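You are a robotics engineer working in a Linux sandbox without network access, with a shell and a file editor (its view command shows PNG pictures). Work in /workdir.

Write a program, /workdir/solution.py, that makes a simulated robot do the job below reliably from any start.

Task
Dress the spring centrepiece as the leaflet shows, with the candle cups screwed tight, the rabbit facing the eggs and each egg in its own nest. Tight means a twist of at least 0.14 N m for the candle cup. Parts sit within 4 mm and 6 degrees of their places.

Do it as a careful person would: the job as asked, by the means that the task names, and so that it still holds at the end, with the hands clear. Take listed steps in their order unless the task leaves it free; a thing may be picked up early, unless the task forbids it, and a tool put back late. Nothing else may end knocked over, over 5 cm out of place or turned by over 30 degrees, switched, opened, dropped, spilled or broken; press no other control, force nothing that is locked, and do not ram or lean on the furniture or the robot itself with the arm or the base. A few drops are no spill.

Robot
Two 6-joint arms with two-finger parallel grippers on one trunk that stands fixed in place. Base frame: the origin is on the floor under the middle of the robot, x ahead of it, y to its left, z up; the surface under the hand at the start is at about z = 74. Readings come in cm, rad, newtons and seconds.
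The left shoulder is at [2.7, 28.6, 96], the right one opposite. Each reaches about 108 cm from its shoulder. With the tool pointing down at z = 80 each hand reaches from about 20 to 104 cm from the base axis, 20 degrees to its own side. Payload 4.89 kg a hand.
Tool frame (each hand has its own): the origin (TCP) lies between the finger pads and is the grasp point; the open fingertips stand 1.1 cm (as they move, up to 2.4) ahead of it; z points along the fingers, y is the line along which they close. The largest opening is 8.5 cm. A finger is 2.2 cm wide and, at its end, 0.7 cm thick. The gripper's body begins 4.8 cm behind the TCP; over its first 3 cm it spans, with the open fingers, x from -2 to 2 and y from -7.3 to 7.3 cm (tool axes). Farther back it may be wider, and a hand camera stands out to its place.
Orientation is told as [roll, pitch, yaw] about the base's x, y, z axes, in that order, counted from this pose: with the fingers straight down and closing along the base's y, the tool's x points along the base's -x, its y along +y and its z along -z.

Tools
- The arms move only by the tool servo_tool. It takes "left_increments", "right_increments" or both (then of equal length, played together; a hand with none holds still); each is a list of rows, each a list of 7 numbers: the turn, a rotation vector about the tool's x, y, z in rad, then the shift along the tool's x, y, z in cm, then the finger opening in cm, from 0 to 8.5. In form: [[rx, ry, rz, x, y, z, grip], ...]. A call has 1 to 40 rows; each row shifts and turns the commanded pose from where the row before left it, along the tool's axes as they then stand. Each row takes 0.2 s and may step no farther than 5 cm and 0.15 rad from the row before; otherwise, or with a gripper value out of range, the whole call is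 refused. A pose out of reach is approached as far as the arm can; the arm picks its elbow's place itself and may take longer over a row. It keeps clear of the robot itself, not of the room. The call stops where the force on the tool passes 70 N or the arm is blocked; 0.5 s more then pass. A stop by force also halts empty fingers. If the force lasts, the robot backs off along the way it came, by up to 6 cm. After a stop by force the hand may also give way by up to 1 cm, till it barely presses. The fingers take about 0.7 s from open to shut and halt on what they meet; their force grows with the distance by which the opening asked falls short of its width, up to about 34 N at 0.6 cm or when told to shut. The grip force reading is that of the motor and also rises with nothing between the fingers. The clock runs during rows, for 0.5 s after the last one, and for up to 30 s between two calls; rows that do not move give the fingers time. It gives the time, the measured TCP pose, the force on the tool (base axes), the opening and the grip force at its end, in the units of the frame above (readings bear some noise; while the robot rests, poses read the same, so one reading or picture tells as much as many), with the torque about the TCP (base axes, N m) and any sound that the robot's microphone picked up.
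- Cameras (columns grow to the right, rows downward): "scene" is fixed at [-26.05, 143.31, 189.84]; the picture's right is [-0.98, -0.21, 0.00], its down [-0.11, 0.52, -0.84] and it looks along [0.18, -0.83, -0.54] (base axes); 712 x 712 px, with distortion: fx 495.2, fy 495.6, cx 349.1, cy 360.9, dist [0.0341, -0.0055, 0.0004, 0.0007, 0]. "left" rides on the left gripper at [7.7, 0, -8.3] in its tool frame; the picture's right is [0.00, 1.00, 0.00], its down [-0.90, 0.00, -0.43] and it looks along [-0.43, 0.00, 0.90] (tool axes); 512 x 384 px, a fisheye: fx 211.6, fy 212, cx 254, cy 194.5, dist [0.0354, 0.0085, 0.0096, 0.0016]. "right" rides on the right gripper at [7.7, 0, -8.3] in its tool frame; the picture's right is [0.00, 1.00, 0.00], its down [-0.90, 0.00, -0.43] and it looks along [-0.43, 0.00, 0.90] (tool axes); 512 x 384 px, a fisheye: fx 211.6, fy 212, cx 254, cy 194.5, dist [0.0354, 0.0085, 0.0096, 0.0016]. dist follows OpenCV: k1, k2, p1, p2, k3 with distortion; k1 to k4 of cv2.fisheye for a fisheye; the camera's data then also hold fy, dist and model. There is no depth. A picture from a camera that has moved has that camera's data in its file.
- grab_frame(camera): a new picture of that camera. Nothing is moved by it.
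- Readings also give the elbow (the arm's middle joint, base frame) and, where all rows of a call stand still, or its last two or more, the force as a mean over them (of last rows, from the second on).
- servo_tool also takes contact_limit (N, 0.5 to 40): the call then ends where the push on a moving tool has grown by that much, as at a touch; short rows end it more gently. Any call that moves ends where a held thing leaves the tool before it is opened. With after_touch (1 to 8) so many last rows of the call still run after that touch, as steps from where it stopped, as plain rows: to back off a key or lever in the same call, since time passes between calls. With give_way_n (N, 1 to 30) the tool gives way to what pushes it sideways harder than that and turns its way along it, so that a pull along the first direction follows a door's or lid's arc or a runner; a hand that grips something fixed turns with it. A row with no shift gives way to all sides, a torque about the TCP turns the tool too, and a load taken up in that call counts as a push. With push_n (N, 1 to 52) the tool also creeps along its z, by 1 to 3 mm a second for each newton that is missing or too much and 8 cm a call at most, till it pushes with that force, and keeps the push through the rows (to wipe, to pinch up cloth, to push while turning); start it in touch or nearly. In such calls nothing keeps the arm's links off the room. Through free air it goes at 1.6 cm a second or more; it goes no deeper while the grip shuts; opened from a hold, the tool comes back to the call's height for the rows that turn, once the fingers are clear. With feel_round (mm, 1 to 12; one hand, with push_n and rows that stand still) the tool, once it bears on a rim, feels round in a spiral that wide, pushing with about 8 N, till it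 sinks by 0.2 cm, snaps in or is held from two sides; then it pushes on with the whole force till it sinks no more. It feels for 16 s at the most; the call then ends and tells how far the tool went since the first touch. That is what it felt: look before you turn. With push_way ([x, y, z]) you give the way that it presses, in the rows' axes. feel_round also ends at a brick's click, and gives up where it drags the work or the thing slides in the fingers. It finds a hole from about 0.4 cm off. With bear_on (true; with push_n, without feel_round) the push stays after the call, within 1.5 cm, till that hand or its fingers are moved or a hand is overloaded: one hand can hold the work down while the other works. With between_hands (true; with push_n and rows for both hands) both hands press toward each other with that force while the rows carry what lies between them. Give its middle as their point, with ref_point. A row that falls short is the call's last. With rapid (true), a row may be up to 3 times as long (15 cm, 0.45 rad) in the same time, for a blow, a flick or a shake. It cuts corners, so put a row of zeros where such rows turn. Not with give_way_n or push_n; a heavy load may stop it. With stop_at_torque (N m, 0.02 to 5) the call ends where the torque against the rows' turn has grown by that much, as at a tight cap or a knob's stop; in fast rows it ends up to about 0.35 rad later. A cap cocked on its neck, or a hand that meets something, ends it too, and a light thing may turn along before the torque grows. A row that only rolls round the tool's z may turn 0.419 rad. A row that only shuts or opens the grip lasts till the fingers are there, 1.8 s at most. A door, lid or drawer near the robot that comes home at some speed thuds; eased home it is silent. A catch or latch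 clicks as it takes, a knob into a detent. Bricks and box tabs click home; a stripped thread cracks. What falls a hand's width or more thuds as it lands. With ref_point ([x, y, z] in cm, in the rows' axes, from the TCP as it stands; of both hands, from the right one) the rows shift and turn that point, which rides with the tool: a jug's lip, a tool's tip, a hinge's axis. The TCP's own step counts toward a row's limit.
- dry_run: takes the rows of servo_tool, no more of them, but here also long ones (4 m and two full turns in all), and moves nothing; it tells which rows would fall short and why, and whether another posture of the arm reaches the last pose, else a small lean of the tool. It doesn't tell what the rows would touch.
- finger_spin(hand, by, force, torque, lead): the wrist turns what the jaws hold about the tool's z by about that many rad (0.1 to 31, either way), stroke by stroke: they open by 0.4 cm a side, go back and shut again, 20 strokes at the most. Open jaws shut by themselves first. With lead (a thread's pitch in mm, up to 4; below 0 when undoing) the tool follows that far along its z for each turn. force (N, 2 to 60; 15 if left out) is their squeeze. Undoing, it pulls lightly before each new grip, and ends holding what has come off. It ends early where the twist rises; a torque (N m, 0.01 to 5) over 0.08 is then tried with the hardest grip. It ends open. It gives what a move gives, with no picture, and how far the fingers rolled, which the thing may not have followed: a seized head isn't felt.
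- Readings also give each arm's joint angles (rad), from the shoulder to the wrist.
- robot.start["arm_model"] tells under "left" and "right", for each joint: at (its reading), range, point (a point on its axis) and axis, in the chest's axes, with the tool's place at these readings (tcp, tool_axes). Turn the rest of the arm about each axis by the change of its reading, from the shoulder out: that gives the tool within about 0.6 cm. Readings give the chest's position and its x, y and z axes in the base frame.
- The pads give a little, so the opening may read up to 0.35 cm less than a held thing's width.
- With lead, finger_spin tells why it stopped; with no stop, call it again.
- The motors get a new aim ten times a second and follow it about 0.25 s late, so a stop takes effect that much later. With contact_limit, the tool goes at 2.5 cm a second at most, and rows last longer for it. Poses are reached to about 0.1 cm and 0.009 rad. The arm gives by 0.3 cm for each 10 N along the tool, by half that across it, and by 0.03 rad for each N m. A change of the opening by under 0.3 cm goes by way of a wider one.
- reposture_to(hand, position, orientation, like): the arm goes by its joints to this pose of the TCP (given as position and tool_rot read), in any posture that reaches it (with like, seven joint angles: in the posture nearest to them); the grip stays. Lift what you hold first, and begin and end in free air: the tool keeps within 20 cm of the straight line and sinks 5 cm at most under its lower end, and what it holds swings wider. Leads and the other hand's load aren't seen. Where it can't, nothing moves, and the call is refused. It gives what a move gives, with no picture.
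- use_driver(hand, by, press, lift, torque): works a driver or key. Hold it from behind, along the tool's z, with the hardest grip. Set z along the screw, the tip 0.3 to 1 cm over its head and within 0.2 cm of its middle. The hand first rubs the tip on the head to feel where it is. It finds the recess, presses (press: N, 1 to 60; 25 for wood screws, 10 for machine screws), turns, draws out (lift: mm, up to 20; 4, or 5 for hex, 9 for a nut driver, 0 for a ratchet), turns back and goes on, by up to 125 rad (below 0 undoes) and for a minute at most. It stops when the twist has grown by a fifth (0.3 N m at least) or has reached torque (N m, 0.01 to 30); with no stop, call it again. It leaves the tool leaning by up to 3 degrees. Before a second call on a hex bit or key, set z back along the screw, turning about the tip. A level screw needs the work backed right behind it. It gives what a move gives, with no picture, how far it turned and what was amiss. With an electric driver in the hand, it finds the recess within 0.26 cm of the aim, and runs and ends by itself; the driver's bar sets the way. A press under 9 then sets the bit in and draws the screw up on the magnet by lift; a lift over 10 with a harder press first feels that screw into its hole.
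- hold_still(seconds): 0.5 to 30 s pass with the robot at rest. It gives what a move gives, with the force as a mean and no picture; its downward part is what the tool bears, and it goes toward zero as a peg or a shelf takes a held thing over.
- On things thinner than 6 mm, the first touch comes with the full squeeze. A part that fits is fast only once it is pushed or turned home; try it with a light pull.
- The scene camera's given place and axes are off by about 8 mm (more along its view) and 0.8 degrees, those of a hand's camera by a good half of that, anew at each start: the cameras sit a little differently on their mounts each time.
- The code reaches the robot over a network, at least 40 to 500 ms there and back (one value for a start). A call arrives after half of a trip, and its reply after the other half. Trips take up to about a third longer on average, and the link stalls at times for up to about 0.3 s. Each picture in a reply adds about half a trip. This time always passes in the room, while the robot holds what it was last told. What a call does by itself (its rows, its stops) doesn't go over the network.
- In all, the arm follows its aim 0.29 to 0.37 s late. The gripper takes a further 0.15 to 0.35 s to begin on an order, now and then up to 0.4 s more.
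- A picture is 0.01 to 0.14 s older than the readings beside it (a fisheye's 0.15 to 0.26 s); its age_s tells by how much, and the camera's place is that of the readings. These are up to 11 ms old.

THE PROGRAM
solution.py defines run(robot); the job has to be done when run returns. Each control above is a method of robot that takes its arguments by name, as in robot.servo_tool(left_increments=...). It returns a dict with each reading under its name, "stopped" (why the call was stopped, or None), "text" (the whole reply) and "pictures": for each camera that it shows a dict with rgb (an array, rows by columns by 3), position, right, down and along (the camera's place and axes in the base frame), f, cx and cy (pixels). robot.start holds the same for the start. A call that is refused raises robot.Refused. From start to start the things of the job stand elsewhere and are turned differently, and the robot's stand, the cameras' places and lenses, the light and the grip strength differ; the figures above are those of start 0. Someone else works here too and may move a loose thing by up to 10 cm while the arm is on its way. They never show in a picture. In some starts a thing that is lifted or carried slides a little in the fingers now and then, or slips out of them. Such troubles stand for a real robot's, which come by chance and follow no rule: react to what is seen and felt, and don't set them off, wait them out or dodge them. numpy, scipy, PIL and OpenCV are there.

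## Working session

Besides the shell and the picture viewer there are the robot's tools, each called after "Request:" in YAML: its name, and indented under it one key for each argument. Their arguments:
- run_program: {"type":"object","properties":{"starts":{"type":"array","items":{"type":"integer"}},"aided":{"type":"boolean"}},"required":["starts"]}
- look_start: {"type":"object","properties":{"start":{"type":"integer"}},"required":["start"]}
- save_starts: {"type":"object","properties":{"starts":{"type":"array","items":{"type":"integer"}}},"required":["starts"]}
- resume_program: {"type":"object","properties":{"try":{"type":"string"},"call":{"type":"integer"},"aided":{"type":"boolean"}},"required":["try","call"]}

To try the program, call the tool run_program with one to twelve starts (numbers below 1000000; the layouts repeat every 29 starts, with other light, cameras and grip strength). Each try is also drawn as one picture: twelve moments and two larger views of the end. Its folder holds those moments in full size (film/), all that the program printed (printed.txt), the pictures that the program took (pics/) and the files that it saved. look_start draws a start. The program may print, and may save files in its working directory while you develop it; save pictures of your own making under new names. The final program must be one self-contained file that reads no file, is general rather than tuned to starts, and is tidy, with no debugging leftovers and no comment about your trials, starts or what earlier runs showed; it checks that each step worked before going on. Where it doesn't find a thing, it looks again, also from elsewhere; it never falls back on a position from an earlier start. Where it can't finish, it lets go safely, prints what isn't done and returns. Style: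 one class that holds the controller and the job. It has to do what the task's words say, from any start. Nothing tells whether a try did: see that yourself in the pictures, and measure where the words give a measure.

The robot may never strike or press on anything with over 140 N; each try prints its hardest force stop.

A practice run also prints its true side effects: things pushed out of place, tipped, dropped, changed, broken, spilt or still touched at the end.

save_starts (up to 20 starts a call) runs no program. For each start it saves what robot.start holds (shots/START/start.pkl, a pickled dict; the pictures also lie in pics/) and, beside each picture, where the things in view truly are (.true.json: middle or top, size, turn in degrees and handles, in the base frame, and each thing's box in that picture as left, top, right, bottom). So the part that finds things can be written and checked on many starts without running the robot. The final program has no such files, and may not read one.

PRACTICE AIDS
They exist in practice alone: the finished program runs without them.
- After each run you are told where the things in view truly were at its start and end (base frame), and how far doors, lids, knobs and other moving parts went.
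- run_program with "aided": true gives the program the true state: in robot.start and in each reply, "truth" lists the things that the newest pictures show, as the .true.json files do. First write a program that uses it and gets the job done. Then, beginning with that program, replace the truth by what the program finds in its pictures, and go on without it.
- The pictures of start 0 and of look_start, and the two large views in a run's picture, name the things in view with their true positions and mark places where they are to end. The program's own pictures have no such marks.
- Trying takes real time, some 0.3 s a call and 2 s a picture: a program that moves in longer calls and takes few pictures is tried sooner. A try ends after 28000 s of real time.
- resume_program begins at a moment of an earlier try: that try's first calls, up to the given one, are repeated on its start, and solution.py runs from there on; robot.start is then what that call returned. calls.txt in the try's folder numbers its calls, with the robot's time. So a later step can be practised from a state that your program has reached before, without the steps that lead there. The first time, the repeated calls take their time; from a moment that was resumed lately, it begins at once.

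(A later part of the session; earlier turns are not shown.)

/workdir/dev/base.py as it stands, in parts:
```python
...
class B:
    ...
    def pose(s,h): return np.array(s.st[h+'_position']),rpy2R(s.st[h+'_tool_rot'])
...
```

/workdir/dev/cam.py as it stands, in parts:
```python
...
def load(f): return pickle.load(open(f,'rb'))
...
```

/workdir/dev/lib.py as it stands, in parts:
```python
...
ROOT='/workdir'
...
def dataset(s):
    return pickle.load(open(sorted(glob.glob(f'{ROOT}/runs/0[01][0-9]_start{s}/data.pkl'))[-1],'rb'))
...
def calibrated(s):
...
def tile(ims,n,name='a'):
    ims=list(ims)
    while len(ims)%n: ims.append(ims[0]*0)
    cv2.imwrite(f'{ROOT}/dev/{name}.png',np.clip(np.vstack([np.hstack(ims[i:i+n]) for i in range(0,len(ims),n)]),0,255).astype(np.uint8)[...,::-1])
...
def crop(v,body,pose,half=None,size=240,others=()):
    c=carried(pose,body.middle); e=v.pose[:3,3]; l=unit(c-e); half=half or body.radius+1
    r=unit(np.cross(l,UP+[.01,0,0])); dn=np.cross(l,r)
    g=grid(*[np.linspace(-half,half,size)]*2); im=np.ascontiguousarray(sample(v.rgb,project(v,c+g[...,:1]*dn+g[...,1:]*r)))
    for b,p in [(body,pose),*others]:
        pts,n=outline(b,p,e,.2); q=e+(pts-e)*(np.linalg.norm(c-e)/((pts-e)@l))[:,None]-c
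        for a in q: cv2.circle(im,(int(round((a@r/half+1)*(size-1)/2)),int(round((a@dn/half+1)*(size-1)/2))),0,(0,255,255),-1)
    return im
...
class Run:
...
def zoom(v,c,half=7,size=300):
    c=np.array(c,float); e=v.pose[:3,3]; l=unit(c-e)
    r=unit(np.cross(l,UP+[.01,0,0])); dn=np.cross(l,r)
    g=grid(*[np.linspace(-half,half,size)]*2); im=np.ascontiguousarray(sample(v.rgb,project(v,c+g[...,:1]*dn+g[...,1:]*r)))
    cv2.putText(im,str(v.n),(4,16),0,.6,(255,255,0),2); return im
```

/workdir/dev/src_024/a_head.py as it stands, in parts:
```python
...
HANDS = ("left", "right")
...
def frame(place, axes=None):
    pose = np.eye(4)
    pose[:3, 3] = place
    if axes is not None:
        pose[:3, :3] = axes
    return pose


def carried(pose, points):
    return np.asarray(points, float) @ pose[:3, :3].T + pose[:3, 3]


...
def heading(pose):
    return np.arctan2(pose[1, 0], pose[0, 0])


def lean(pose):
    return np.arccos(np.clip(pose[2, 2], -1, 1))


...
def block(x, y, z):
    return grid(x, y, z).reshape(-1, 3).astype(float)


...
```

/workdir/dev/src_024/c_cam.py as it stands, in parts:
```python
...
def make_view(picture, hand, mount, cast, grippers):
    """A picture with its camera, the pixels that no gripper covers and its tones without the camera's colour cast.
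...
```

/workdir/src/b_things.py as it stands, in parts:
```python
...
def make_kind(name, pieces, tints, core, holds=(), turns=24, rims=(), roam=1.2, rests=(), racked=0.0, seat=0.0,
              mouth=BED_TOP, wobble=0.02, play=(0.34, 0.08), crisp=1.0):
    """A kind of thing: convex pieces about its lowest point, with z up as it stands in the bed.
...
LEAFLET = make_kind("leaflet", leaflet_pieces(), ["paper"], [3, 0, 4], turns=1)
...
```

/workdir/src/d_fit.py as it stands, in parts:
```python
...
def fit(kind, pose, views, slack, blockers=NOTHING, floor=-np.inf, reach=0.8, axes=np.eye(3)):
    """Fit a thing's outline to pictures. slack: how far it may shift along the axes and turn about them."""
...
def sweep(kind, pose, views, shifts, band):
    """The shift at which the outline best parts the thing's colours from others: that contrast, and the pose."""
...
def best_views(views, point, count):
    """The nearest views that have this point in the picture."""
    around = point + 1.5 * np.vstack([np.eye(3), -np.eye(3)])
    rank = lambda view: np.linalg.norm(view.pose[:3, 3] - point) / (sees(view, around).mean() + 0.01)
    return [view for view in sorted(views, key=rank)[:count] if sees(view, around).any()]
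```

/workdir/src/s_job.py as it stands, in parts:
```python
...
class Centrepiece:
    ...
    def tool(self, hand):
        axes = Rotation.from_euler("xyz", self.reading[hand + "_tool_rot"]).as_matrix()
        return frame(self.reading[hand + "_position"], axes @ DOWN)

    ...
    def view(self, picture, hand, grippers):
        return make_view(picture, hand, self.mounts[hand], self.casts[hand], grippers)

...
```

```bash
cd /workdir && python dev/odd.py runs/027_start* | head -80; cat src/e_find.py
```

```text
===== runs/027_start0
     [50 77] DROP setup impossible 0.0003439945033641904
     [50 77] DROP setup done 0.0003439945033641904
===== runs/027_start13
     [50 69] DROP setup impossible 0.0014415628602291476
     [50 69] DROP setup done 0.0014415628602291476
===== runs/027_start15
     [50 83] DROP setup impossible 0.0009189896744029462
     [50 83] DROP setup done 0.0009189896744029462
===== runs/027_start16
     [50 74] DROP setup impossible 0.0013712652000631995
     [50 74] DROP setup done 0.0013712652000631995
===== runs/027_start18
     [51 87] DROP setup impossible 0.0024284601983362995
     [51 87] DROP setup done 0.0024284601983362995
===== runs/027_start2
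     [75 126] SEARCH boxwood ball None None
     [75 126] bed [60.8 -7.03 74. ] -0.01 missing ['boxwood ball']
     [75 126] DROP setup impossible 0.0012538354198939115
     [75 126] DROP setup done 0.0012538354198939115
# ---------------------------------------------------------------- finding things

def evidence(views, spots, blur=0.7):
    """A function that tells, for each spot, how well the pictures agree that a material is there."""
    pixels = [project(view, spots).astype(np.float32) for view in views]
    weights = [(sample(view.free, p) * (40 / np.linalg.norm(spots - view.pose[:3, 3], axis=-1)) ** 3).astype(np.float32)
               for view, p in zip(views, pixels)]
    sigmas = [blur * view.focal[0] / (view.pose[2, 3] - spots[..., 2].mean()) for view in views]
    return lambda picture: sum(w * sample(cv2.GaussianBlur(picture(view).astype(np.float32), (0, 0), sigma), p)
                               for view, p, w, sigma in zip(views, pixels, weights, sigmas)) / (sum(weights) + 0.1)


def find_table(views, height):
    """The lowest and the highest corner of the wooden table top."""
    spots = grid(np.arange(10, 135, 0.5), np.arange(-100, 100, 0.5), [height])[:, :, 0]
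    wood = evidence(views, spots, 0.3)(lambda view: nearness(view, "wood")) > 0.15
    _, labels, stats, _ = cv2.connectedComponentsWithStats(
        cv2.morphologyEx(wood.astype(np.uint8), cv2.MORPH_OPEN, np.ones((5, 5))))
    patch = spots[np.isin(labels, 1 + np.flatnonzero(stats[1:, cv2.CC_STAT_AREA] > 600))]
    return (patch.min(0), patch.max(0)) if len(patch) else None


def find_leaflet(views, bed):
    """The leaflet's stand, which faces the robot from behind the bed."""
    shifts = block(np.arange(9, 36, 0.8), np.arange(-14, 14, 0.8), [0])
    _, pose = max((sweep(LEAFLET, frame(bed[:3, 3], yawed(yaw)), views, shifts, 1.0) for yaw in (-0.06, 0, 0.06)),
                  key=lambda trial: trial[0])
    return fit(LEAFLET, pose, views, [2, 2, 0.01, 0.001, 0.001, 0.1], reach=2.0)


def over_table(view, table, leaflet):
    """Mask of the pixels that show the table top or what is on it, without the leaflet."""
    if "table" not in view.maps:
        corners = block(*np.transpose(table)[:2], table[0][2:])[[0, 1, 3, 2, 0]]
        border = np.vstack([np.linspace(a, b, 40) for a, b in zip(corners, corners[1:])])
        mask = cv2.fillPoly(np.zeros_like(view.free), [np.round(project(view, border)).astype(np.int32)], 1)
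        slices = [np.clip(piece, [-99, y, 0], [99, y + 4, 99]) for piece in LEAFLET.pieces for y in np.arange(-21, 21, 4)]
        view.maps["table"] = mask * view.free * ~silhouette(view, [carried(leaflet, piece) for piece in slices], 2)
    return view.maps["table"]


def postures(kind, fallen):
    """The turns in which a thing may be found: standing, or lying in any of its ways."""
    yaws = np.arange(24) * np.pi / 12
    standing = [yawed(yaw) for yaw in yaws[:24 // kind.turns]]
    return standing + [yawed(yaw) @ rest for rest in kind.rests for yaw in yaws if fallen]


def spins(kind):
    """Turns about its own axis from which to start fitting a thing that may have twisted."""
    return [0, -0.35, 0.35] if kind.turns == 1 else [0]


def end_for_end(kind, pose):
    return pose @ frame(2 * kind.middle[2] * UP, DOWN)


def floor_for(kind, pose, height):
    """The height below which a thing is hidden, where it stands in a hole."""
    return height + BED_TOP if lean(pose) < 0.15 and (kind.racked or pose[2, 3] > height + 0.6) else -np.inf


def refit(kind, pose, views, height, blockers, reach=0.8):
    """Fit a thing that is at rest, making use of the table or the rack where it stands on one."""
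    floor = floor_for(kind, pose, height)
    if lean(pose) < 0.15 and abs(pose[2, 3] - height - kind.racked) < 0.6:
        pose = frame([*pose[:2, 3], height + kind.racked], yawed(heading(pose)))
        tilting = 0.02 if kind.racked else 0.001
        return fit(kind, pose, views, [2, 2, 0.01, tilting, tilting, 0.5], blockers, floor, reach)
    return fit(kind, pose, views, [2, 2, 0.5, 0.2, 0.2, 0.5], blockers, floor, reach)


def recognise(kind, spot, fallen, views, height, blockers):
    """The best fit of a thing whose core lies near the spot: first roughly, then about the core that was found."""
    views = best_views(views, spot, 3)
    best = Record(pose=frame(spot - kind.core), score=0.0, shown=0.0, merit=0.0, views=views)
    for roam, offset in ((kind.roam, 0.0), (0.4, 0.13)):
        step = max(0.4, roam / 7)
        across = np.arange(-roam, roam + 0.01, step)
        trials = []
        for axes in yawed(offset) @ postures(kind, fallen):
            pose = frame(spot - axes @ kind.core, axes)
            foot = carried(pose, kind.corners)[:, 2].min() - height
            levels = (0, 0.9, 1.8, 2.7) if fallen else (kind.racked,)
            levels = [level - foot for level in levels if abs(level - foot) < roam + (0.6 if fallen else 2.5)]
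            if levels:
                trials.append(sweep(kind, pose, views, block(across, across, levels), max(0.3, 0.6 * step)))
        trials.sort(key=lambda trial: -trial[0])
        for contrast, pose in trials[:3] + [trial for trial in trials[3:] if lean(trial[1]) < 0.15][:1]:
            found = refit(kind, pose, views, height, blockers, 2.5 * step) if contrast > 2 else best
            best = found if found.merit > best.merit else best
        spot = carried(best.pose, kind.core)
        if not 0.3 < best.score < 0.78 or len(trials) == 1:
            break
    if best.score > 0.3 and lean(best.pose) > 0.8:
        best = max(best, refit(kind, end_for_end(kind, best.pose), views, height, blockers), key=lambda found: found.merit)
    if fallen and kind is CUP and best.score < 0.78:
        capsized = max((refit(kind, end_for_end(kind, frame([*spot[:2], height + level])), views, height, blockers, reach)
                        for level in (0, BED_TOP) for reach in (0.8, 1.6)), key=lambda found: found.merit)
        best = capsized if capsized.score > max(best.score, 0.72) and lean(capsized.pose) > 3.0 else best
    return best


def as_blockers(things):
    """Spheres that stand for these things where they may hide something."""
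    clouds = [np.c_[carried(thing.pose, thing.kind.cloud), np.full(len(thing.kind.cloud), 0.45)] for thing in things]
    return np.vstack([NOTHING] + clouds)


def is_filled(point, things):
    """Whether the point lies inside any of these things."""
    return any((ConvexHull(piece).equations @ inv(thing.pose) @ np.append(point, 1)).max() < 0
               for thing in things if gap(thing.pose, frame(point)) < 2 * thing.kind.radius for piece in thing.kind.pieces)


def disentangled(kind, found, other, height, blockers):
    """Where a fit runs through another one, the best fit to what the pictures show beside that one."""
    if cdist(carried(found.pose, kind.cloud), carried(other.pose, kind.cloud)).min() > 0.4:
        return found
    pieces = [carried(other.pose, piece) for piece in kind.pieces]
    views = [Record(**{**vars(view), "free": view.free * ~silhouette(view, pieces, 2)}) for view in found.views]
    starts = [frame(carried(found.pose, kind.core) - axes @ kind.core, axes) for axes in postures(kind, True)]
    fresh = max((refit(kind, pose, views, height, blockers) for pose in starts), key=lambda trial: trial.merit)
    return fresh if fresh.merit > refit(kind, found.pose, views, height, blockers).merit + 10 else found


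def search(kind, count, fallen, views, spots, strength, height, known):
    """The best fits of up to count things of a kind, tried where its colour is strongest and no known thing is."""
    blockers = as_blockers(known)
    taken = cKDTree(np.vstack([blockers[:, :3], -UP] + [carried(thing.pose, thing.kind.core) for thing in known]))
    spots, strength = spots[strength > 0.15], strength[strength > 0.15]
    strength[taken.query(spots, distance_upper_bound=1.6)[0] < 1.5] = 0
    fits = []
    for tries in range(count + 14):
        if not strength.any() or sum(found.score > 0.68 for found in fits) >= count and tries > count:
            break
        spot = spots[strength.argmax()]
        found = recognise(kind, spot, fallen, views, height, blockers)
        strength[np.linalg.norm((spots - spot)[:, :2], axis=1) < 2.5] = 0
        core, cloud = carried(found.pose, kind.core), carried(found.pose, kind.cloud)
        plain = found.score > 0.5 and found.shown > 0.7
        if plain and np.mean(taken.query(cloud)[0] < 0.6) < 0.45 and not is_filled(core, known):
            footprint = cKDTree(cloud[:, :2])
            strength[footprint.query(spots[:, :2], distance_upper_bound=1.6)[0] < 1.5] = 0
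            rivals = [other for other in fits if np.linalg.norm(carried(other.pose, kind.core) - core) < 2.5]
            fits = [other for other in fits if all(other is not rival for rival in rivals)]
            fits.append(max(rivals + [found], key=lambda found: found.merit))
    fits = sorted(fits, key=lambda found: -found.score)[:count]
    for i, j in itertools.permutations(reversed(range(len(fits))), 2):
        fits[i] = disentangled(kind, fits[i], fits[j], height, blockers)
    return fits


def candle_top(kind, pose):
    """Points on the top of a candle, clear of its edge."""
    disc = block(*[np.arange(-1.35, 1.36, 0.15)] * 2, [2 * kind.middle[2]])
    return carried(pose, disc[np.hypot(disc[:, 0], disc[:, 1]) < 1.4])


def mottle(view, points):
    """How far the brightness at these points of a face strays from smooth shading."""
    pixels = project(view, points)
    u, v = (pixels - pixels.mean(0)).T
    light, smooth = sample(view.tones[..., 0], pixels), np.c_[np.ones(len(u)), u, v, u * u, u * v, v * v]
    return np.std(light - smooth @ np.linalg.lstsq(smooth, light, rcond=None)[0])
```

```bash
cd /workdir && cat dev/lib.py dev/fake.py; cat src/d_fit.py; ls runs/027_start2 runs/027_start2/pics | head -80
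```

```text
import pickle,glob,os,sys,time
ROOT='/workdir'
for f in sorted(glob.glob(ROOT+'/src/[a-r]_*.py')): exec(compile(open(f).read(),f,'exec'))
np.set_printoptions(precision=2,suppress=True,linewidth=170)
def dataset(s):
    return pickle.load(open(sorted(glob.glob(f'{ROOT}/runs/0[01][0-9]_start{s}/data.pkl'))[-1],'rb'))
def truth(d):
    T={}
    for e in d:
        t=e['truth']; t=t['things'] if isinstance(t,dict) else t
        for x in t or []: T[(x['name'],tuple(x['centre']))]=x
    return list(T.values())
def calibrated(s):
    f=f'{ROOT}/dev/cache/cal{s}.pkl'; d=dataset(s)
    if not os.path.exists(f):
        os.makedirs(ROOT+'/dev/cache',exist_ok=True)
        tb=[t for t in truth(d) if 'bed' in t['name']][0]
        bed0=frame([*tb['centre'][:2],74],yawed(np.radians(tb['yaw']+90)))
        vs=[make_view(e['pic'],e['hand'],e['mount'],{e['hand']:(e['tool'],e['width'])}) for e in d]
        m0={e['hand']:e['mount'] for e in d}
        rs=[find_rings(v,bed0,1.5,0.036) for v in vs]
        def un(p): return {h:nudged(m0[h],p[6*i:6*i+6]) for i,h in enumerate(HANDS)},frame(bed0[:3,3]+[p[12],p[13],0],bed0[:3,:3]@yawed(p[14]))
        def res(p):
            m,bed=un(p); e=[]
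            for v,r in zip(vs,rs):
                v.pose=v.tool@m[v.hand]
                if len(r.numbers)>3: e.append(ring_errors(v,r,bed))
            return np.concatenate(e)
        pickle.dump(un(least_squares(res,np.zeros(15),loss='soft_l1',f_scale=.3).x),open(f,'wb'))
    m,bed=pickle.load(open(f,'rb'))
    vs=[make_view(e['pic'],e['hand'],m[e['hand']],{e['hand']:(e['tool'],e['width'])}) for e in d]
    for v,e in zip(vs,d): v.tag=e['tag']
    return vs,bed,truth(d),m
def tile(ims,n,name='a'):
    ims=list(ims)
    while len(ims)%n: ims.append(ims[0]*0)
    cv2.imwrite(f'{ROOT}/dev/{name}.png',np.clip(np.vstack([np.hstack(ims[i:i+n]) for i in range(0,len(ims),n)]),0,255).astype(np.uint8)[...,::-1])
STAND=[2,2,1e-3,1e-3,1e-3,1.]; FREE=[2,2,2,.5,.5,.5]
def crop(v,body,pose,half=None,size=240,others=()):
    c=carried(pose,body.middle); e=v.pose[:3,3]; l=unit(c-e); half=half or body.radius+1
    r=unit(np.cross(l,UP+[.01,0,0])); dn=np.cross(l,r)
    g=grid(*[np.linspace(-half,half,size)]*2); im=np.ascontiguousarray(sample(v.rgb,project(v,c+g[...,:1]*dn+g[...,1:]*r)))
    for b,p in [(body,pose),*others]:
        pts,n=outline(b,p,e,.2); q=e+(pts-e)*(np.linalg.norm(c-e)/((pts-e)@l))[:,None]-c
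        for a in q: cv2.circle(im,(int(round((a@r/half+1)*(size-1)/2)),int(round((a@dn/half+1)*(size-1)/2))),0,(0,255,255),-1)
    return im
def nearest(vs,p,n=4):
    ok=[v for v in vs if sample(v.free,project(v,np.array([p]*2)))[0]>.99]
    return sorted(ok,key=lambda v:np.linalg.norm(v.pose[:3,3]-p))[:n]
def xviews(run,s):
    m,bed=pickle.load(open(f'{ROOT}/dev/cache/cal{s}.pkl','rb')); d=pickle.load(open(f'{ROOT}/runs/{run}_start{s}/x.pkl','rb'))
    vs=[make_view(e['pic'],e['hand'],m[e['hand']],{e['hand']:(e['tool'],e['width'])}) for e in d]
    for v,e in zip(vs,d): v.tag=e['tag']; v.tools=e['tools']; v.truth=e['truth']
    return vs,bed
KIND={k.name:k for k in [CARROT,BALL,GREEN,YELLOW,BLUE,PINK,FENCE,RABBIT,TALL,SHORT,SPOOL,CUP,LEAFLET]}
def world(s):
    w=pickle.load(open(f'{ROOT}/dev/cache/world{s}.pkl','rb')); w['things']=[Record(kind=KIND[n],pose=p) for n,p in w['things']]; return w
import json

class Run:
    def __init__(s,name):
        s.casts={}; s.dir=f'{ROOT}/runs/{name}'; s.rec=pickle.load(open(s.dir+'/records.pkl','rb'))
        fs=[f for f in sorted(glob.glob(s.dir+'/pics/*.png'),key=lambda f:int(os.path.basename(f).split('_')[0])) if not os.path.basename(f).startswith('000')]
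        fs=fs[len(fs)-len(s.rec):]
        s.by={r['n']:(r,f) for r,f in zip(s.rec,fs)}
    def cast(s,hand):
        if hand not in s.casts:
            c=np.zeros(3)
            for _ in range(2): c=np.median([s.view(r['n'],c).cast for r in s.rec[:16] if r['hand']==hand],0)
            s.casts[hand]=c
        return s.casts[hand]
    def view(s,n,cast=None):
        r,f=s.by[n]; pic=json.load(open(f[:-4]+'.json')); pic['rgb']=cv2.imread(f)[...,::-1].copy()
        v=make_view(pic,r['hand'],r['mount'] if n>50 else [x for x in s.rec if x['hand']==r['hand']][-1]['mount'],s.cast(r['hand']) if cast is None else cast,r['grippers']); v.n=n; v.rec=r
        v.things=[Record(kind=KIND[k],pose=p) for k,p in r['things']]; return v
    def show(s,ns,cols=3,scale=1,name='a'):
        ims=[]
        for n in ns:
            im=cv2.resize(s.view(n).rgb,None,fx=scale,fy=scale); cv2.putText(im,str(n),(4,16),0,.6,(255,255,0),2); ims.append(im)
        tile(ims,cols,name)
def zoom(v,c,half=7,size=300):
    c=np.array(c,float); e=v.pose[:3,3]; l=unit(c-e)
    r=unit(np.cross(l,UP+[.01,0,0])); dn=np.cross(l,r)
    g=grid(*[np.linspace(-half,half,size)]*2); im=np.ascontiguousarray(sample(v.rgb,project(v,c+g[...,:1]*dn+g[...,1:]*r)))
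    cv2.putText(im,str(v.n),(4,16),0,.6,(255,255,0),2); return im
exec(open('/workdir/dev/lib.py').read()); exec(open('/workdir/src/s_job.py').read())
def offline(s):
    class Rb: Refused=ValueError; start=pickle.load(open(f'/workdir/shots/{s}/start.pkl','rb'))
    return Centrepiece(Rb)
def at_record(name,n):
    R=Run(name); s=int(name.split('start')[1])%29; c=offline(s); v=R.view(n); r=v.rec
    c.bed=r['bed']; c.height=c.bed[2,3]; c.table=r.get('table') or world(s)['table']
    c.mounts={h:[x for x in R.rec if x['hand']==h][-1]['mount'] for h in HANDS}
    for t in v.things:
        if t.kind is LEAFLET: c.leaflet.pose=t.pose
        else: [o for o in c.things if o.kind is t.kind and o.pose is None][0].pose=t.pose
    first=[x for x in R.rec if x['n']>50][0]
    c.solids=furniture(c.table)+racks([Record(kind=KIND[k],pose=p) for k,p in first['things']],c.height)
    for h,(T,w) in r['grippers'].items(): c.aim[h]=T; c.grip[h]=w; c.reading[h+'_position']=T[:3,3]; c.reading[h+'_tool_rot']=Rotation.from_matrix(T[:3,:3]@DOWN).as_euler('xyz'); c.reading[h+'_width']=w
    if r['held']:
        _,_,h,t=min((np.linalg.norm(carried(t.pose,t.kind.core)-T[:3,3]),id(t),h,t) for t in c.known() if t.kind.name==r['held'] for h,(T,w) in r['grippers'].items())
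        c.held=Record(hand=h,thing=t,pose=inv(c.aim[h])@t.pose,width=r['grippers'][h][1],opening=r['grippers'][h][1]+1)
    return c
# ---------------------------------------------------------------- outlines

NOTHING = np.zeros((0, 4))


def outline(kind, pose, eye, step=0.3):
    """Points on a thing's outline as seen from the eye, and the outline's normals, in the base frame."""
    eye = (eye - pose[:3, 3]) @ pose[:3, :3]
    depth = np.linalg.norm(kind.middle - eye)
    look = (kind.middle - eye) / depth
    across = unit(np.cross(look, [0.31, 0.57, 0.76]))
    plane = np.array([across, np.cross(look, across)]).T
    flatten = lambda p: (p - eye) @ plane * depth / np.maximum((p - eye) @ look, 1.0)[:, None]
    rims = kind.rims and kind.rims[int(eye[2] < kind.middle[2])]
    hulls, ends, owners = [], [], []
    for i, piece in enumerate(kind.pieces + rims):
        flat = flatten(piece)
        order = cv2.convexHull(flat.astype(np.float32), returnPoints=False)[:, 0]
        hulls.append(flat[order])
        loop = piece[np.append(order, order[0])]
        run = np.append(0, np.cumsum(np.linalg.norm(np.diff(flat[np.append(order, order[0])], axis=0), axis=1)))
        n = max(4, int(run[-1] / step))
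        at = np.interp((np.arange(n) + 0.5) * run[-1] / n, run, np.arange(len(run)))
        ends.append(np.c_[loop[at.astype(int)], loop[at.astype(int) + 1], at % 1])
        owners += [i] * n
    ends, owners = np.vstack(ends), np.array(owners)
    a, b = ends[:, :3], ends[:, 3:6]
    points = a + (b - a) * ends[:, 6:]
    flat, keep = flatten(points), np.ones(len(points), bool)
    for i, hull in enumerate(hulls[:len(kind.pieces)]):
        keep &= (owners == i) | (owners >= len(kind.pieces)) | ~inside(hull, flat, 0.05)
    if rims:
        keep &= (owners < len(hulls) - 1) | inside(hulls[-2], flat, -0.12)
    return carried(pose, points[keep]), unit(np.cross(b - eye, a - eye))[keep] @ pose[:3, :3].T


def hidden(eye, points, spheres):
    """Which of the points lie behind any of the spheres (x, y, z, radius)."""
    rays, to = unit(points - eye), spheres[:, :3] - eye
    far = np.linalg.norm(to, axis=1) + 1e-6
    axis = unit(rays.mean(0))
    cone = np.arccos(np.clip((rays @ axis).min(), -1, 1)) + np.arcsin(np.minimum(spheres[:, 3] / far, 1))
    near = to @ axis > far * np.cos(np.minimum(cone, np.pi))
    along = rays @ to[near].T
    return ((far[near] ** 2 - along ** 2 < spheres[near, 3] ** 2) & (along > 0)
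            & (along < np.linalg.norm(points - eye, axis=1)[:, None] - 0.8)).any(1)


def facing(eye, points, normal):
    """How large a flat patch looks from the eye: the cosine of its slant over its distance."""
    ray = eye - points.mean(0)
    return ray @ normal / (ray @ ray)


def find_edges(view, kind, points, normals, reach):
    """For each outline point: how far out along its normal the picture has an edge, how clear it is, and px per cm."""
    pixels = project(view, points)
    way = (project(view, points + 0.02 * normals) - pixels) / 0.02
    scale = np.linalg.norm(way, axis=1) + 1e-6
    span = max(2.0, reach * np.median(scale))
    t = np.arange(-int(2 * span) - 5, int(2 * span) + 4) / 2
    lines = pixels[:, None] + t[:, None] * unit(way)[:, None]
    line = sample(view.tones, lines)
    jump = np.linalg.norm(line[:, 6:] - line[:, 2:-4], axis=2)
    own = 0.35 + 0.65 * np.minimum(sample(likeness(view, kind.tints), lines)[:, 1:-7] / 130, 1)
    t = t[4:-2]
    peak = (jump[:, 1:-1] >= jump[:, 2:]) & (jump[:, 1:-1] > jump[:, :-2])
    merit = np.sqrt(jump[:, 1:-1]) * peak * own * np.exp(-0.5 * (t[1:-1] / span * 1.3) ** 2)
    rows, k = np.arange(len(points)), merit.argmax(1)
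    a, b, c = (jump[rows, k + i] for i in range(3))
    clear = np.clip((b - 0.03) / 0.12, 0, 1) * (merit.max(1) > 0) * own[rows, k]
    return (t[k + 1] + 0.5 * peak_offset(a, b, c)) / scale, clear, scale


def draw_to_edges(kind, pose, views, slack, blockers, floor, reaches, axes):
    """Move an outline onto the edges in the pictures, looking for them within each of the reaches in turn."""
    moved = np.zeros(6)
    for reach in reaches:
        middle = carried(pose, kind.middle)
        normal, pull = np.diag(1 / np.square(slack)), -moved / np.square(slack)
        hits = shown = merit = 0.0
        for view in views:
            eye = view.pose[:3, 3]
            points, normals = outline(kind, pose, eye, max(0.3, kind.radius / 25))
            visible = sees(view, points) & (points[:, 2] > floor) & ~hidden(eye, points, blockers)
            if visible.sum() < 6:
                continue
            out, clear, scale = find_edges(view, kind, points[visible], normals[visible], reach)
            rows = np.c_[normals @ axes, np.cross(points - middle, normals) @ axes][visible]
            noise = np.hypot(0.5 / scale, 0.06 + kind.radius / 300)
            weight = clear / (1 + (out / np.maximum(noise, 0.5 * reach)) ** 2) ** 2 / noise ** 2 / 3
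            normal, pull = normal + rows.T @ (rows * weight[:, None]), pull + rows.T @ (weight * out)
            matched = clear * np.exp(-0.5 * (out / (1.5 * noise)) ** 2)
            hits, shown = hits + matched.sum() / len(points), shown + visible.mean()
            merit += (matched - 0.3).sum()
        step = np.linalg.solve(normal, pull)
        moved += step
        pose = frame(middle + axes @ step[:3], turn(axes @ step[3:])) @ shifted(pose, -middle)
    return Record(pose=pose, score=hits / max(shown, 0.4) / kind.crisp, shown=shown, merit=merit, views=views)


def fit(kind, pose, views, slack, blockers=NOTHING, floor=-np.inf, reach=0.8, axes=np.eye(3)):
    """Fit a thing's outline to pictures. slack: how far it may shift along the axes and turn about them."""
    reaches = [reach] + [r for r in (1.2, 0.8, 0.5, 0.3, 0.2, 0.15) if kind.radius / 60 < r < reach]
    fits = [draw_to_edges(kind, pose, views, slack, blockers, floor, reaches, axes)]
    if kind.rims:
        # Rings inside one another can settle a wall's thickness off, so start again all round.
        fits += [draw_to_edges(kind, shifted(fits[0].pose, by), views, slack, blockers, floor, (0.25, 0.2, 0.15), axes)
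                 for by in lathe([(0.38, 0)], 6)]
    found = max(fits, key=lambda found: found.merit)
    if kind.turns == 24:
        axis = found.pose[:3, 2]
        spin = np.arctan2(axis[1], axis[0]) if lean(found.pose) > 0.15 else 0.0
        found.pose = frame(found.pose[:3, 3], turn(swing(UP, axis)) @ yawed(spin))
    return found


def insight(kind, pose, eye, blockers):
    """What a picture from the eye would tell about the place of a thing's foot and its turn, as an information matrix."""
    points, normals = outline(kind, pose, eye, 0.5)
    rows = np.c_[normals, np.cross(points - pose[:3, 3], normals)][~hidden(eye, points, blockers)]
    return rows.T @ rows / (0.01 + (np.linalg.norm(eye - pose[:3, 3]) / 250) ** 2)


def doubt(information):
    """How unsure the place of a thing's foot and its lean remain, given this information."""
    return np.sqrt(np.diag(inv(information + np.diag([2.0] * 3 + [40.0] * 3))) @ [1, 1, 1, 4, 4, 0])


def is_absent(kind, pose, views, blockers, floor):
    """Whether the pictures plainly show a thing's spot without the thing."""
    found = draw_to_edges(kind, pose, views, [0.5, 0.5, 0.2, 0.03, 0.03, 0.1], blockers, floor, (0.6, 0.3, 0.2), np.eye(3))
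    return found.shown > 0.45 and found.score < 0.3


def sweep(kind, pose, views, shifts, band):
    """The shift at which the outline best parts the thing's colours from others: that contrast, and the pose."""
    total = np.zeros(len(shifts))
    for view in views:
        points, normals = outline(kind, pose, view.pose[:3, 3], max(0.5, kind.radius / 12))
        visible = sees(view, points)
        if visible.sum() > 5:
            pixels = project(view, points[visible])
            slopes = project(view, points[visible, None] + np.eye(3)) - pixels[:, None]
            out = band * np.einsum("nk,nkp->np", normals[visible], slopes)
            pixels = (pixels + np.tensordot(shifts, slopes, (1, 1))).astype(np.float32)
            inner, outer = (sample(likeness(view, kind.tints), pixels + s * out.astype(np.float32)) for s in (-1, 1))
            total += (inner.sum(1) - 0.8 * outer.sum(1)) / 255
    return total.max(), shifted(pose, shifts[total.argmax()])


def best_views(views, point, count):
    """The nearest views that have this point in the picture."""
    around = point + 1.5 * np.vstack([np.eye(3), -np.eye(3)])
    rank = lambda view: np.linalg.norm(view.pose[:3, 3] - point) / (sees(view, around).mean() + 0.01)
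    return [view for view in sorted(views, key=rank)[:count] if sees(view, around).any()]


runs/027_start2:
calls.txt
film
film.png
log.txt
pics
printed.txt
records.pkl
sheet0.jpg
solution.py

runs/027_start2/pics:
000_left.json
000_left.png
000_right.json
000_right.png
000_scene.json
000_scene.png
003_left.json
003_left.png
007_left.json
007_left.png
011_left.json
011_left.png
015_left.json
015_left.png
019_left.json
019_left.png
022_left.json
022_left.png
026_left.json
026_left.png
030_left.json
030_left.png
033_right.json
033_right.png
037_right.json
037_right.png
041_right.json
041_right.png
046_right.json
046_right.png
050_right.json
050_right.png
053_right.json
053_right.png
059_right.json
059_right.png
063_right.json
063_right.png
067_left.json
067_left.png
070_left.json
070_left.png
075_left.json
075_left.png
080_left.json
080_left.png
084_right.json
084_right.png
087_right.json
087_right.png
091_right.json
091_right.png
095_right.json
095_right.png
099_left.json
099_left.png
108_left.json
108_left.png
109_right.json
109_right.png
114_left.json
114_left.png
115_right.json
115_right.png
122_left.json
122_left.png
123_right.json
123_right.png
```

```bash
cd /workdir && cat > dev/t.py <<'E'
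exec(open('/workdir/dev/fake.py').read())
R=Run('027_start2')
print([r['n'] for r in R.rec])
n=[r['n'] for r in R.rec if r['n']>75][0]
v=R.view(n)
for t in v.things:
    print(t.kind.name,carried(t.pose,t.kind.middle),round(np.degrees(lean(t.pose))))
vs=[R.view(r['n']) for r in R.rec if r['n']<=75]
ims=[]
for c in ([56.2,-38.5,78.6],[74.1,-47.6,75.8],[45.8,-43.9,75.8],[75,-22.4,75.8]):
    ims+=[zoom(v,c,7,250) for v in best_views([v for v in vs if v.tool[2,3]>96],np.array(c),5)]
tile(ims,5)
E
python dev/t.py
```

```text
[3, 6, 9, 12, 15, 18, 21, 24, 27, 30, 33, 37, 40, 43, 47, 50, 53, 56, 59, 63, 66, 69, 72, 75, 78, 85, 86, 90, 91, 97, 98]
leaflet [86.32 -6.95 86.85] 0
spool [ 91.91 -57.99  77.5 ] 0
carrot [ 66.6  -32.56  78.47] 0
carrot [ 71.77 -32.51  78.47] 0
carrot [ 56.21 -32.53  78.47] 0
carrot [ 61.42 -32.55  78.47] 0
boxwood ball [ 74.11 -47.5   75.82] 94
boxwood ball [ 45.83 -43.91  75.61] 88
boxwood ball [ 56.22 -38.54  78.62] 0
green egg [45.07  0.48 76.35] 0
yellow egg [ 45.69 -30.08  76.35] 0
blue egg [ 54.22 -46.28  76.35] 0
pink egg [ 43.54 -10.46  76.35] 0
fence [55.59 20.66 78.7 ] 0
fence [66.57 19.78 78.7 ] 0
fence [61.1 20.2 78.7] 0
rabbit [45.54 10.75 78.96] 0
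tall candle [79.37 32.68 79.25] 0
short candle [55.97 33.19 77.5 ] 0
candle cup [46.88 25.6  75.6 ] 0
candle cup [60.87 41.36 75.6 ] 0
```

View /workdir/dev/a.png

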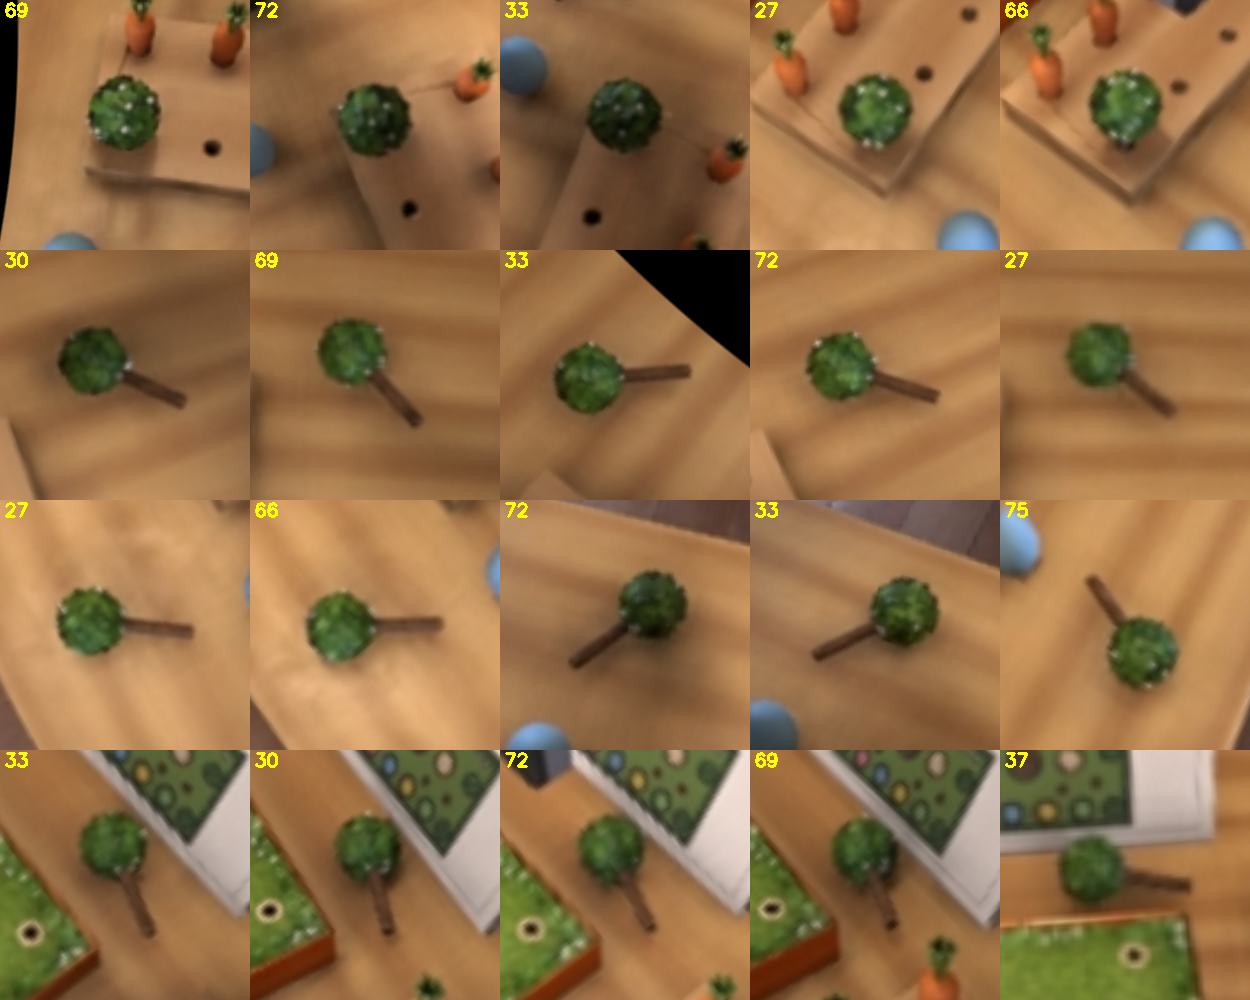

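```bash
cd /workdir && cat > dev/t.py <<'E'
exec(open('/workdir/dev/fake.py').read())
import collections
D=collections.defaultdict(list)
for d in sorted(glob.glob('runs/0*_start*/records.pkl')):
    rec=pickle.load(open(d,'rb')); s=int(d.split('start')[1].split('/')[0])
    r=[r for r in rec if r['n']>52 and any(k=='leaflet' for k,p in r['things']) and len(r['things'])>5]
    if r:
        p=[p for k,p in r[0]['things'] if k=='leaflet'][0]; D[s%29].append((d[5:8],s,np.round(p[:3,3],1),round(np.degrees(heading(p)),1), np.round(p[:2,3]-r[0]['bed'][:2,3],1)))
for k in sorted(D):
    print(k)
    for e in D[k]: print('    ',*e)
R=Run('027_start2'); v=R.view(78); L=[t for t in v.things if t.kind is LEAFLET][0]
tile([crop(R.view(n),LEAFLET,L.pose,size=400) for n in (3,6,9,12,27,30,33,37)],4)
E
python dev/t.py
```

```text
0
     016 0 [ 93.2 -15.2  74. ] 0.6 [15.8 -4. ]
     022 58 [ 93.2 -15.2  74. ] 0.5 [15.8 -4. ]
     026 0 [ 93.2 -15.2  74. ] 0.5 [15.8 -4. ]
     027 0 [ 93.2 -15.2  74. ] 0.5 [15.8 -4. ]
1
     015 1 [77.3  3.5 74.1] -2.9 [16.7 -0.4]
     021 30 [77.2  3.5 74. ] -2.7 [16.5 -0.4]
     022 59 [77.4  3.6 74. ] -3.2 [16.7 -0.3]
     024 117 [77.7  2.8 74. ] 0.2 [17.  -1.1]
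2
     016 2 [77.2 -6.2 74. ] -4.1 [16.4  0.8]
     022 60 [77.3 -6.3 74. ] -3.6 [16.5  0.7]
     026 2 [77.1 -6.3 74. ] -3.8 [16.3  0.7]
     027 2 [76.9 -6.3 74. ] -3.9 [16.1  0.7]
3
     015 3 [ 88.7 -16.9  74. ] 0.1 [15.   0.1]
     022 61 [ 88.7 -17.   74. ] -0.0 [15.   0.1]
     024 119 [ 88.7 -17.   74. ] 0.0 [15.   0.1]
     025 148 [ 88.7 -17.   74. ] -0.0 [15.   0.1]
4
     021 33 [ 78.6 -17.   74. ] -0.2 [14.4 -0.6]
     022 62 [ 78.7 -17.1  74. ] 0.1 [14.5 -0.7]
     024 120 [ 78.6 -17.   74. ] 0.0 [14.4 -0.6]
5
     016 5 [92.3 -9.3 74. ] -3.7 [15.8  4.2]
     022 63 [ 92.4 -10.2  74. ] 0.5 [15.9  3.3]
     025 150 [91.9 -9.4 74. ] -3.3 [15.4  4.1]
6
     016 6 [ 93.2 -11.6  74. ] -1.7 [15.5  1. ]
     023 64 [ 93.6 -12.1  74. ] 0.2 [15.9  0.6]
     025 151 [ 93.7 -12.   74. ] 0.0 [16.   0.6]
7
     016 7 [88.6 -5.4 74. ] 1.1 [18.8  2.2]
     023 65 [88.4 -5.3 74. ] 0.4 [18.6  2.3]
     025 152 [86.6 -5.7 74. ] 1.7 [16.9  1.9]
8
     016 8 [78.2  0.2 74. ] -0.0 [14.2  1.6]
     021 37 [78.2  0.3 74. ] 0.0 [14.2  1.7]
     023 66 [78.2  0.3 74. ] 0.0 [14.2  1.6]
     025 153 [78.2  0.2 74. ] 0.0 [14.2  1.6]
9
     016 9 [ 76.2 -12.8  74. ] 2.0 [15.4 -6.2]
     023 67 [ 76.2 -12.8  74. ] 2.0 [15.4 -6.2]
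     025 154 [ 76.2 -12.8  74. ] 2.1 [15.4 -6.2]
10
     021 39 [87.4  0.  74. ] -1.6 [13.5  1.6]
     023 68 [87.4  0.  74. ] -1.5 [13.5  1.6]
     024 126 [87.4  0.  74. ] -1.5 [13.5  1.6]
11
     021 40 [85.3  8.8 74. ] 0.2 [13.7  6.5]
     023 69 [85.1  8.8 74. ] -0.7 [13.6  6.4]
     025 156 [85.3  8.8 74. ] 0.2 [13.7  6.5]
12
     016 12 [86.3 -0.7 74. ] -0.6 [17.5  0.3]
     023 70 [86.7 -1.6 74. ] 4.0 [17.9 -0.6]
     025 157 [86.5 -0.2 74.1] -4.5 [17.7  0.7]
13
     017 13 [87.6 -9.  74. ] -1.3 [15.3 -1. ]
     023 71 [87.6 -9.  74. ] -1.3 [15.3 -1. ]
     026 13 [87.6 -9.  74. ] -1.3 [15.3 -1. ]
     027 13 [87.6 -9.  74. ] -1.4 [15.3 -0.9]
14
     017 14 [ 83.3 -14.8  73.9] -1.7 [15.1  2.3]
     025 130 [ 83.2 -14.8  74. ] -1.6 [15.   2.3]
15
     017 15 [83.7 -2.9 74. ] 0.0 [14.5  5.4]
     026 15 [83.7 -3.  74. ] 0.1 [14.5  5.4]
     027 15 [83.6 -3.  74. ] -0.0 [14.5  5.4]
16
     017 16 [76.6  3.  74. ] 1.0 [14.6 -0. ]
     026 16 [76.6  3.  74. ] 1.0 [14.6 -0. ]
     027 16 [76.6  3.  74. ] 1.0 [14.6 -0.1]
17
     017 17 [ 79.1 -16.3  74. ] 0.0 [13.8  1.2]
     025 133 [ 79.1 -16.2  74. ] 0.1 [13.8  1.2]
18
     017 18 [77.8 -2.3 74. ] 0.4 [17.  -0.2]
     026 18 [77.8 -2.3 73.9] 0.5 [17.  -0.2]
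     027 18 [77.9 -2.3 74. ] 0.4 [17.1 -0.3]
19
     017 19 [93.1 -9.8 74. ] 2.7 [16.   1.3]
20
     017 20 [85.3 -7.3 74. ] 0.4 [18.   0.4]
21
     020 21 [88.7 -7.1 74. ] -0.0 [14.  -1.4]
     024 108 [88.7 -7.1 74. ] -0.0 [14.  -1.4]
     025 137 [88.6 -7.1 74. ] 0.0 [13.9 -1.4]
22
     020 22 [81.3 -5.2 74. ] -0.5 [13.9  2.1]
     024 109 [81.3 -5.2 74. ] -0.5 [13.9  2.1]
23
     020 23 [ 88.6 -12.   74. ] -0.3 [13.4  1.6]
     024 110 [ 88.6 -11.9  74. ] -0.3 [13.4  1.7]
24
     020 24 [ 83.6 -17.8  74. ] 0.8 [15.  -1.8]
     021 53 [ 83.6 -17.8  74.1] 0.8 [15.  -1.8]
     024 111 [ 83.6 -17.8  74.1] 0.7 [15.  -1.9]
25
     020 25 [82.3 -6.9 74. ] 0.1 [13.4  0.4]
     024 112 [82.3 -7.  74. ] 0.1 [13.4  0.3]
26
     020 26 [ 72.8 -16.3  74. ] 0.8 [13.5 -4.2]
     024 113 [ 72.8 -16.3  74. ] 0.8 [13.5 -4.2]
27
     021 27 [86.  -1.3 74. ] 1.3 [14.7 -0. ]
     024 114 [86.  -1.4 74. ] 1.4 [14.7 -0.1]
28
     021 28 [87.4 -8.5 74. ] 3.1 [15.3  2.1]
     024 115 [87.4 -8.6 74. ] 3.1 [15.2  2.1]
     025 144 [87.4 -8.5 74. ] 3.1 [15.2  2.2]
```

View /workdir/dev/a.png

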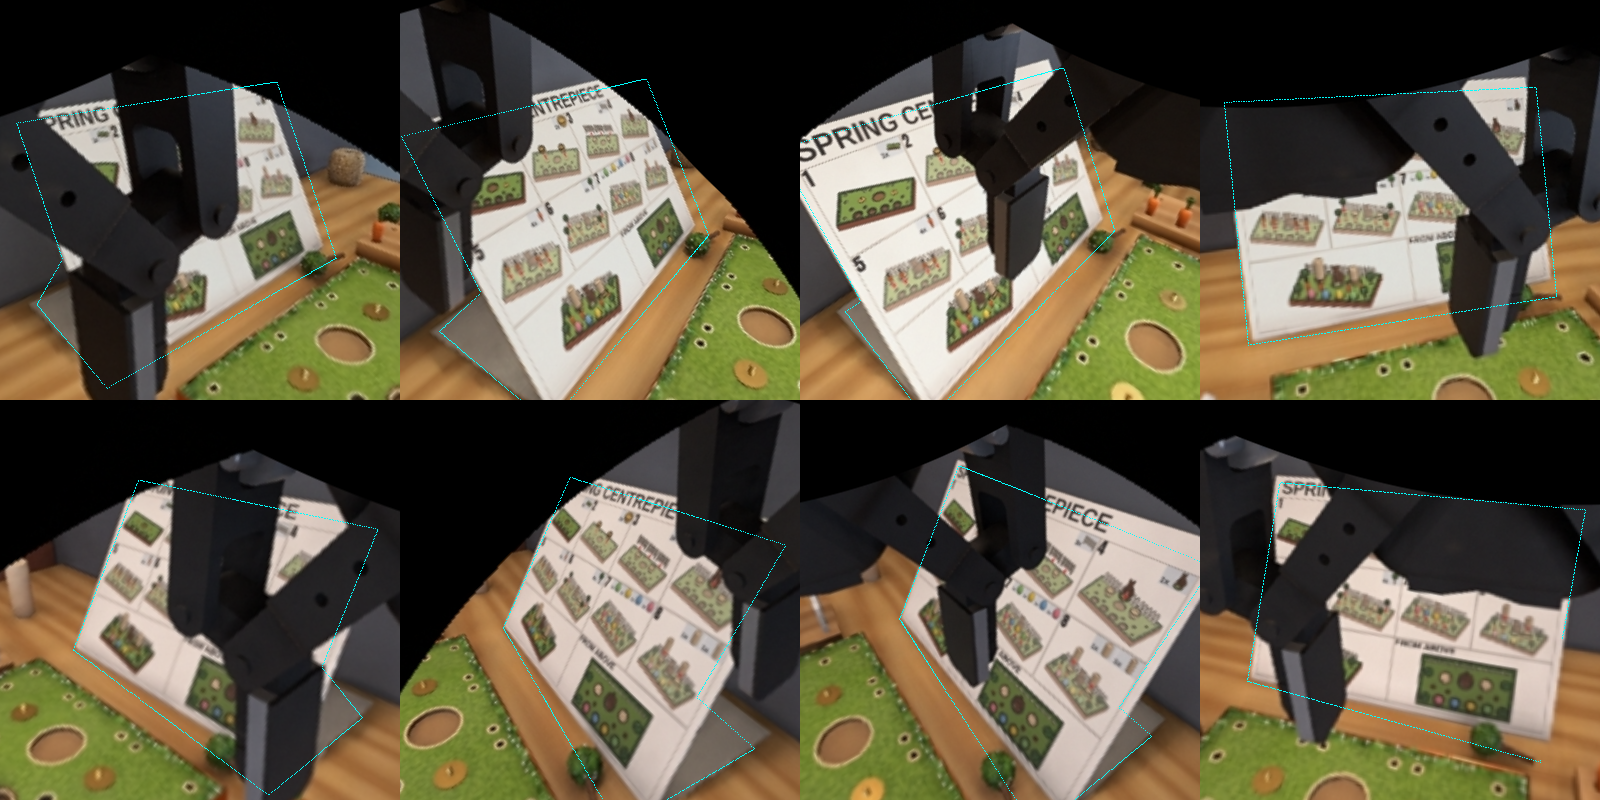

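```bash
cd /workdir && nproc && ls dev/cache | head -70 | tr '\n' ' ' && cat > dev/t.py <<'E'
exec(open('/workdir/dev/fake.py').read())
from multiprocessing import Pool
def sheet(slope,L=29.75,W=20.8):
    c,s=np.cos(slope),np.sin(slope)
    side=lambda corners: np.array([(x,y,z) for x,z in corners for y in np.linspace(-W,W,3)])
    return make_kind('l',[side([(0,0),(.3,0),(L*c,L*s),(L*c+.3,L*s)])],['paper'],[3,0,4],turns=1)
K={d:sheet(np.radians(d)) for d in range(48,80,3)}
def one(s):
    try: vs,bed,T,m=calibrated(s)
    except Exception as e:
        try:
            d=dataset(s); m,bed=pickle.load(open(f'{ROOT}/dev/cache/cal{s}.pkl','rb'))
            vs=[make_view(e['pic'],e['hand'],m[e['hand']],np.zeros(3),{e['hand']:(e['tool'],e['width'])}) for e in d]
            casts={h:np.median([v.cast for v in vs if v.hand==h],0) for h in HANDS}
            vs=[make_view(e['pic'],e['hand'],m[e['hand']],casts[e['hand']],{e['hand']:(e['tool'],e['width'])}) for e in d]
        except Exception as e: return s,repr(e)
    vs=[v for v in vs if v.tool[2,3]>96]
    shifts=block(np.arange(9,30,0.8),np.arange(-10,10,0.8),[0]); out=[]
    for d,k in K.items():
        c,p=sweep(k,frame(bed[:3,3]),vs,shifts,1.0)
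        f=fit(k,p,vs,[2,2,.01,.001,.001,.1],reach=2.0); out.append((round(f.merit),d,round(f.score,2),np.round(f.pose[:2,3]-bed[:2,3],1).tolist(),round(np.degrees(heading(f.pose)),1),round(c)))
    return s,len(vs),sorted(out)[::-1][:2],max(out,key=lambda o:o[-1])[1]
for r in Pool(4).imap(one,range(29)): print(*r)
E
time python dev/t.py
```

```text
2
cal0.pkl cal1.pkl cal10.pkl cal11.pkl cal12.pkl cal2.pkl cal3.pkl cal4.pkl cal5.pkl cal6.pkl cal7.pkl cal8.pkl cal9.pkl col.pkl doubt.pkl labels.pkl world0.pkl world1.pkl world10.pkl world11.pkl world12.pkl world2.pkl world3.pkl world4.pkl world5.pkl world6.pkl world7.pkl world8.pkl world9.pkl 0 8 [(266, 60, np.float64(0.81), [15.8, -4.0], np.float64(0.5), 124), (232, 63, np.float64(0.75), [15.8, -4.0], np.float64(0.5), 122)] 48
1 8 [(231, 63, np.float64(0.76), [18.1, -0.8], np.float64(0.0), 100), (216, 66, np.float64(0.74), [18.1, -0.7], np.float64(-0.0), 95)] 51
2 8 [(187, 66, np.float64(0.71), [17.9, -0.3], np.float64(0.0), 89), (160, 72, np.float64(0.66), [17.9, 0.2], np.float64(-0.0), 85)] 54
3 8 [(247, 60, np.float64(0.78), [15.0, 0.1], np.float64(0.1), 133), (220, 63, np.float64(0.74), [15.0, 0.2], np.float64(0.1), 131)] 54
4 8 [(249, 60, np.float64(0.79), [14.4, -0.6], np.float64(0.1), 129), (222, 57, np.float64(0.73), [14.4, -0.6], np.float64(0.1), 131)] 54
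5 8 [(250, 60, np.float64(0.8), [17.3, 3.8], np.float64(0.4), 119), (227, 63, np.float64(0.76), [17.3, 3.9], np.float64(0.5), 112)] 51
6 8 [(255, 60, np.float64(0.79), [16.0, 0.6], np.float64(-0.0), 118), (231, 63, np.float64(0.76), [16.0, 0.6], np.float64(-0.0), 111)] 54
7 8 [(186, 63, np.float64(0.69), [19.3, 2.2], np.float64(0.2), 91), (161, 66, np.float64(0.65), [19.3, 2.1], np.float64(0.1), 85)] 48
8 8 [(265, 60, np.float64(0.8), [14.2, 1.6], np.float64(-0.1), 136), (219, 63, np.float64(0.72), [14.2, 1.5], np.float64(-0.0), 135)] 57
9 8 [(281, 60, np.float64(0.81), [15.5, -6.2], np.float64(2.1), 133), (244, 63, np.float64(0.74), [15.5, -6.1], np.float64(2.0), 125)] 51
10 8 [(248, 60, np.float64(0.76), [13.5, 1.6], np.float64(-1.5), 151), (222, 63, np.float64(0.72), [13.5, 1.5], np.float64(-1.4), 137)] 60
11 8 [(262, 60, np.float64(0.8), [13.7, 6.5], np.float64(0.2), 133), (238, 63, np.float64(0.76), [13.8, 6.5], np.float64(0.4), 122)] 54
12 8 [(181, 69, np.float64(0.7), [20.1, -0.3], np.float64(-0.0), 72), (6, 57, np.float64(0.31), [18.3, -0.2], np.float64(0.6), 86)] 51
13 IndexError('list index out of range')
14 IndexError('list index out of range')
15 IndexError('list index out of range')
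16 IndexError('list index out of range')
17 IndexError('list index out of range')
18 IndexError('list index out of range')
19 IndexError('list index out of range')
20 IndexError('list index out of range')
21 IndexError('list index out of range')
22 IndexError('list index out of range')
23 IndexError('list index out of range')
24 IndexError('list index out of range')
25 IndexError('list index out of range')
26 IndexError('list index out of range')
27 IndexError('list index out of range')
28 IndexError('list index out of range')
real	0m6.321s
user	0m11.375s
sys	0m0.343s
```

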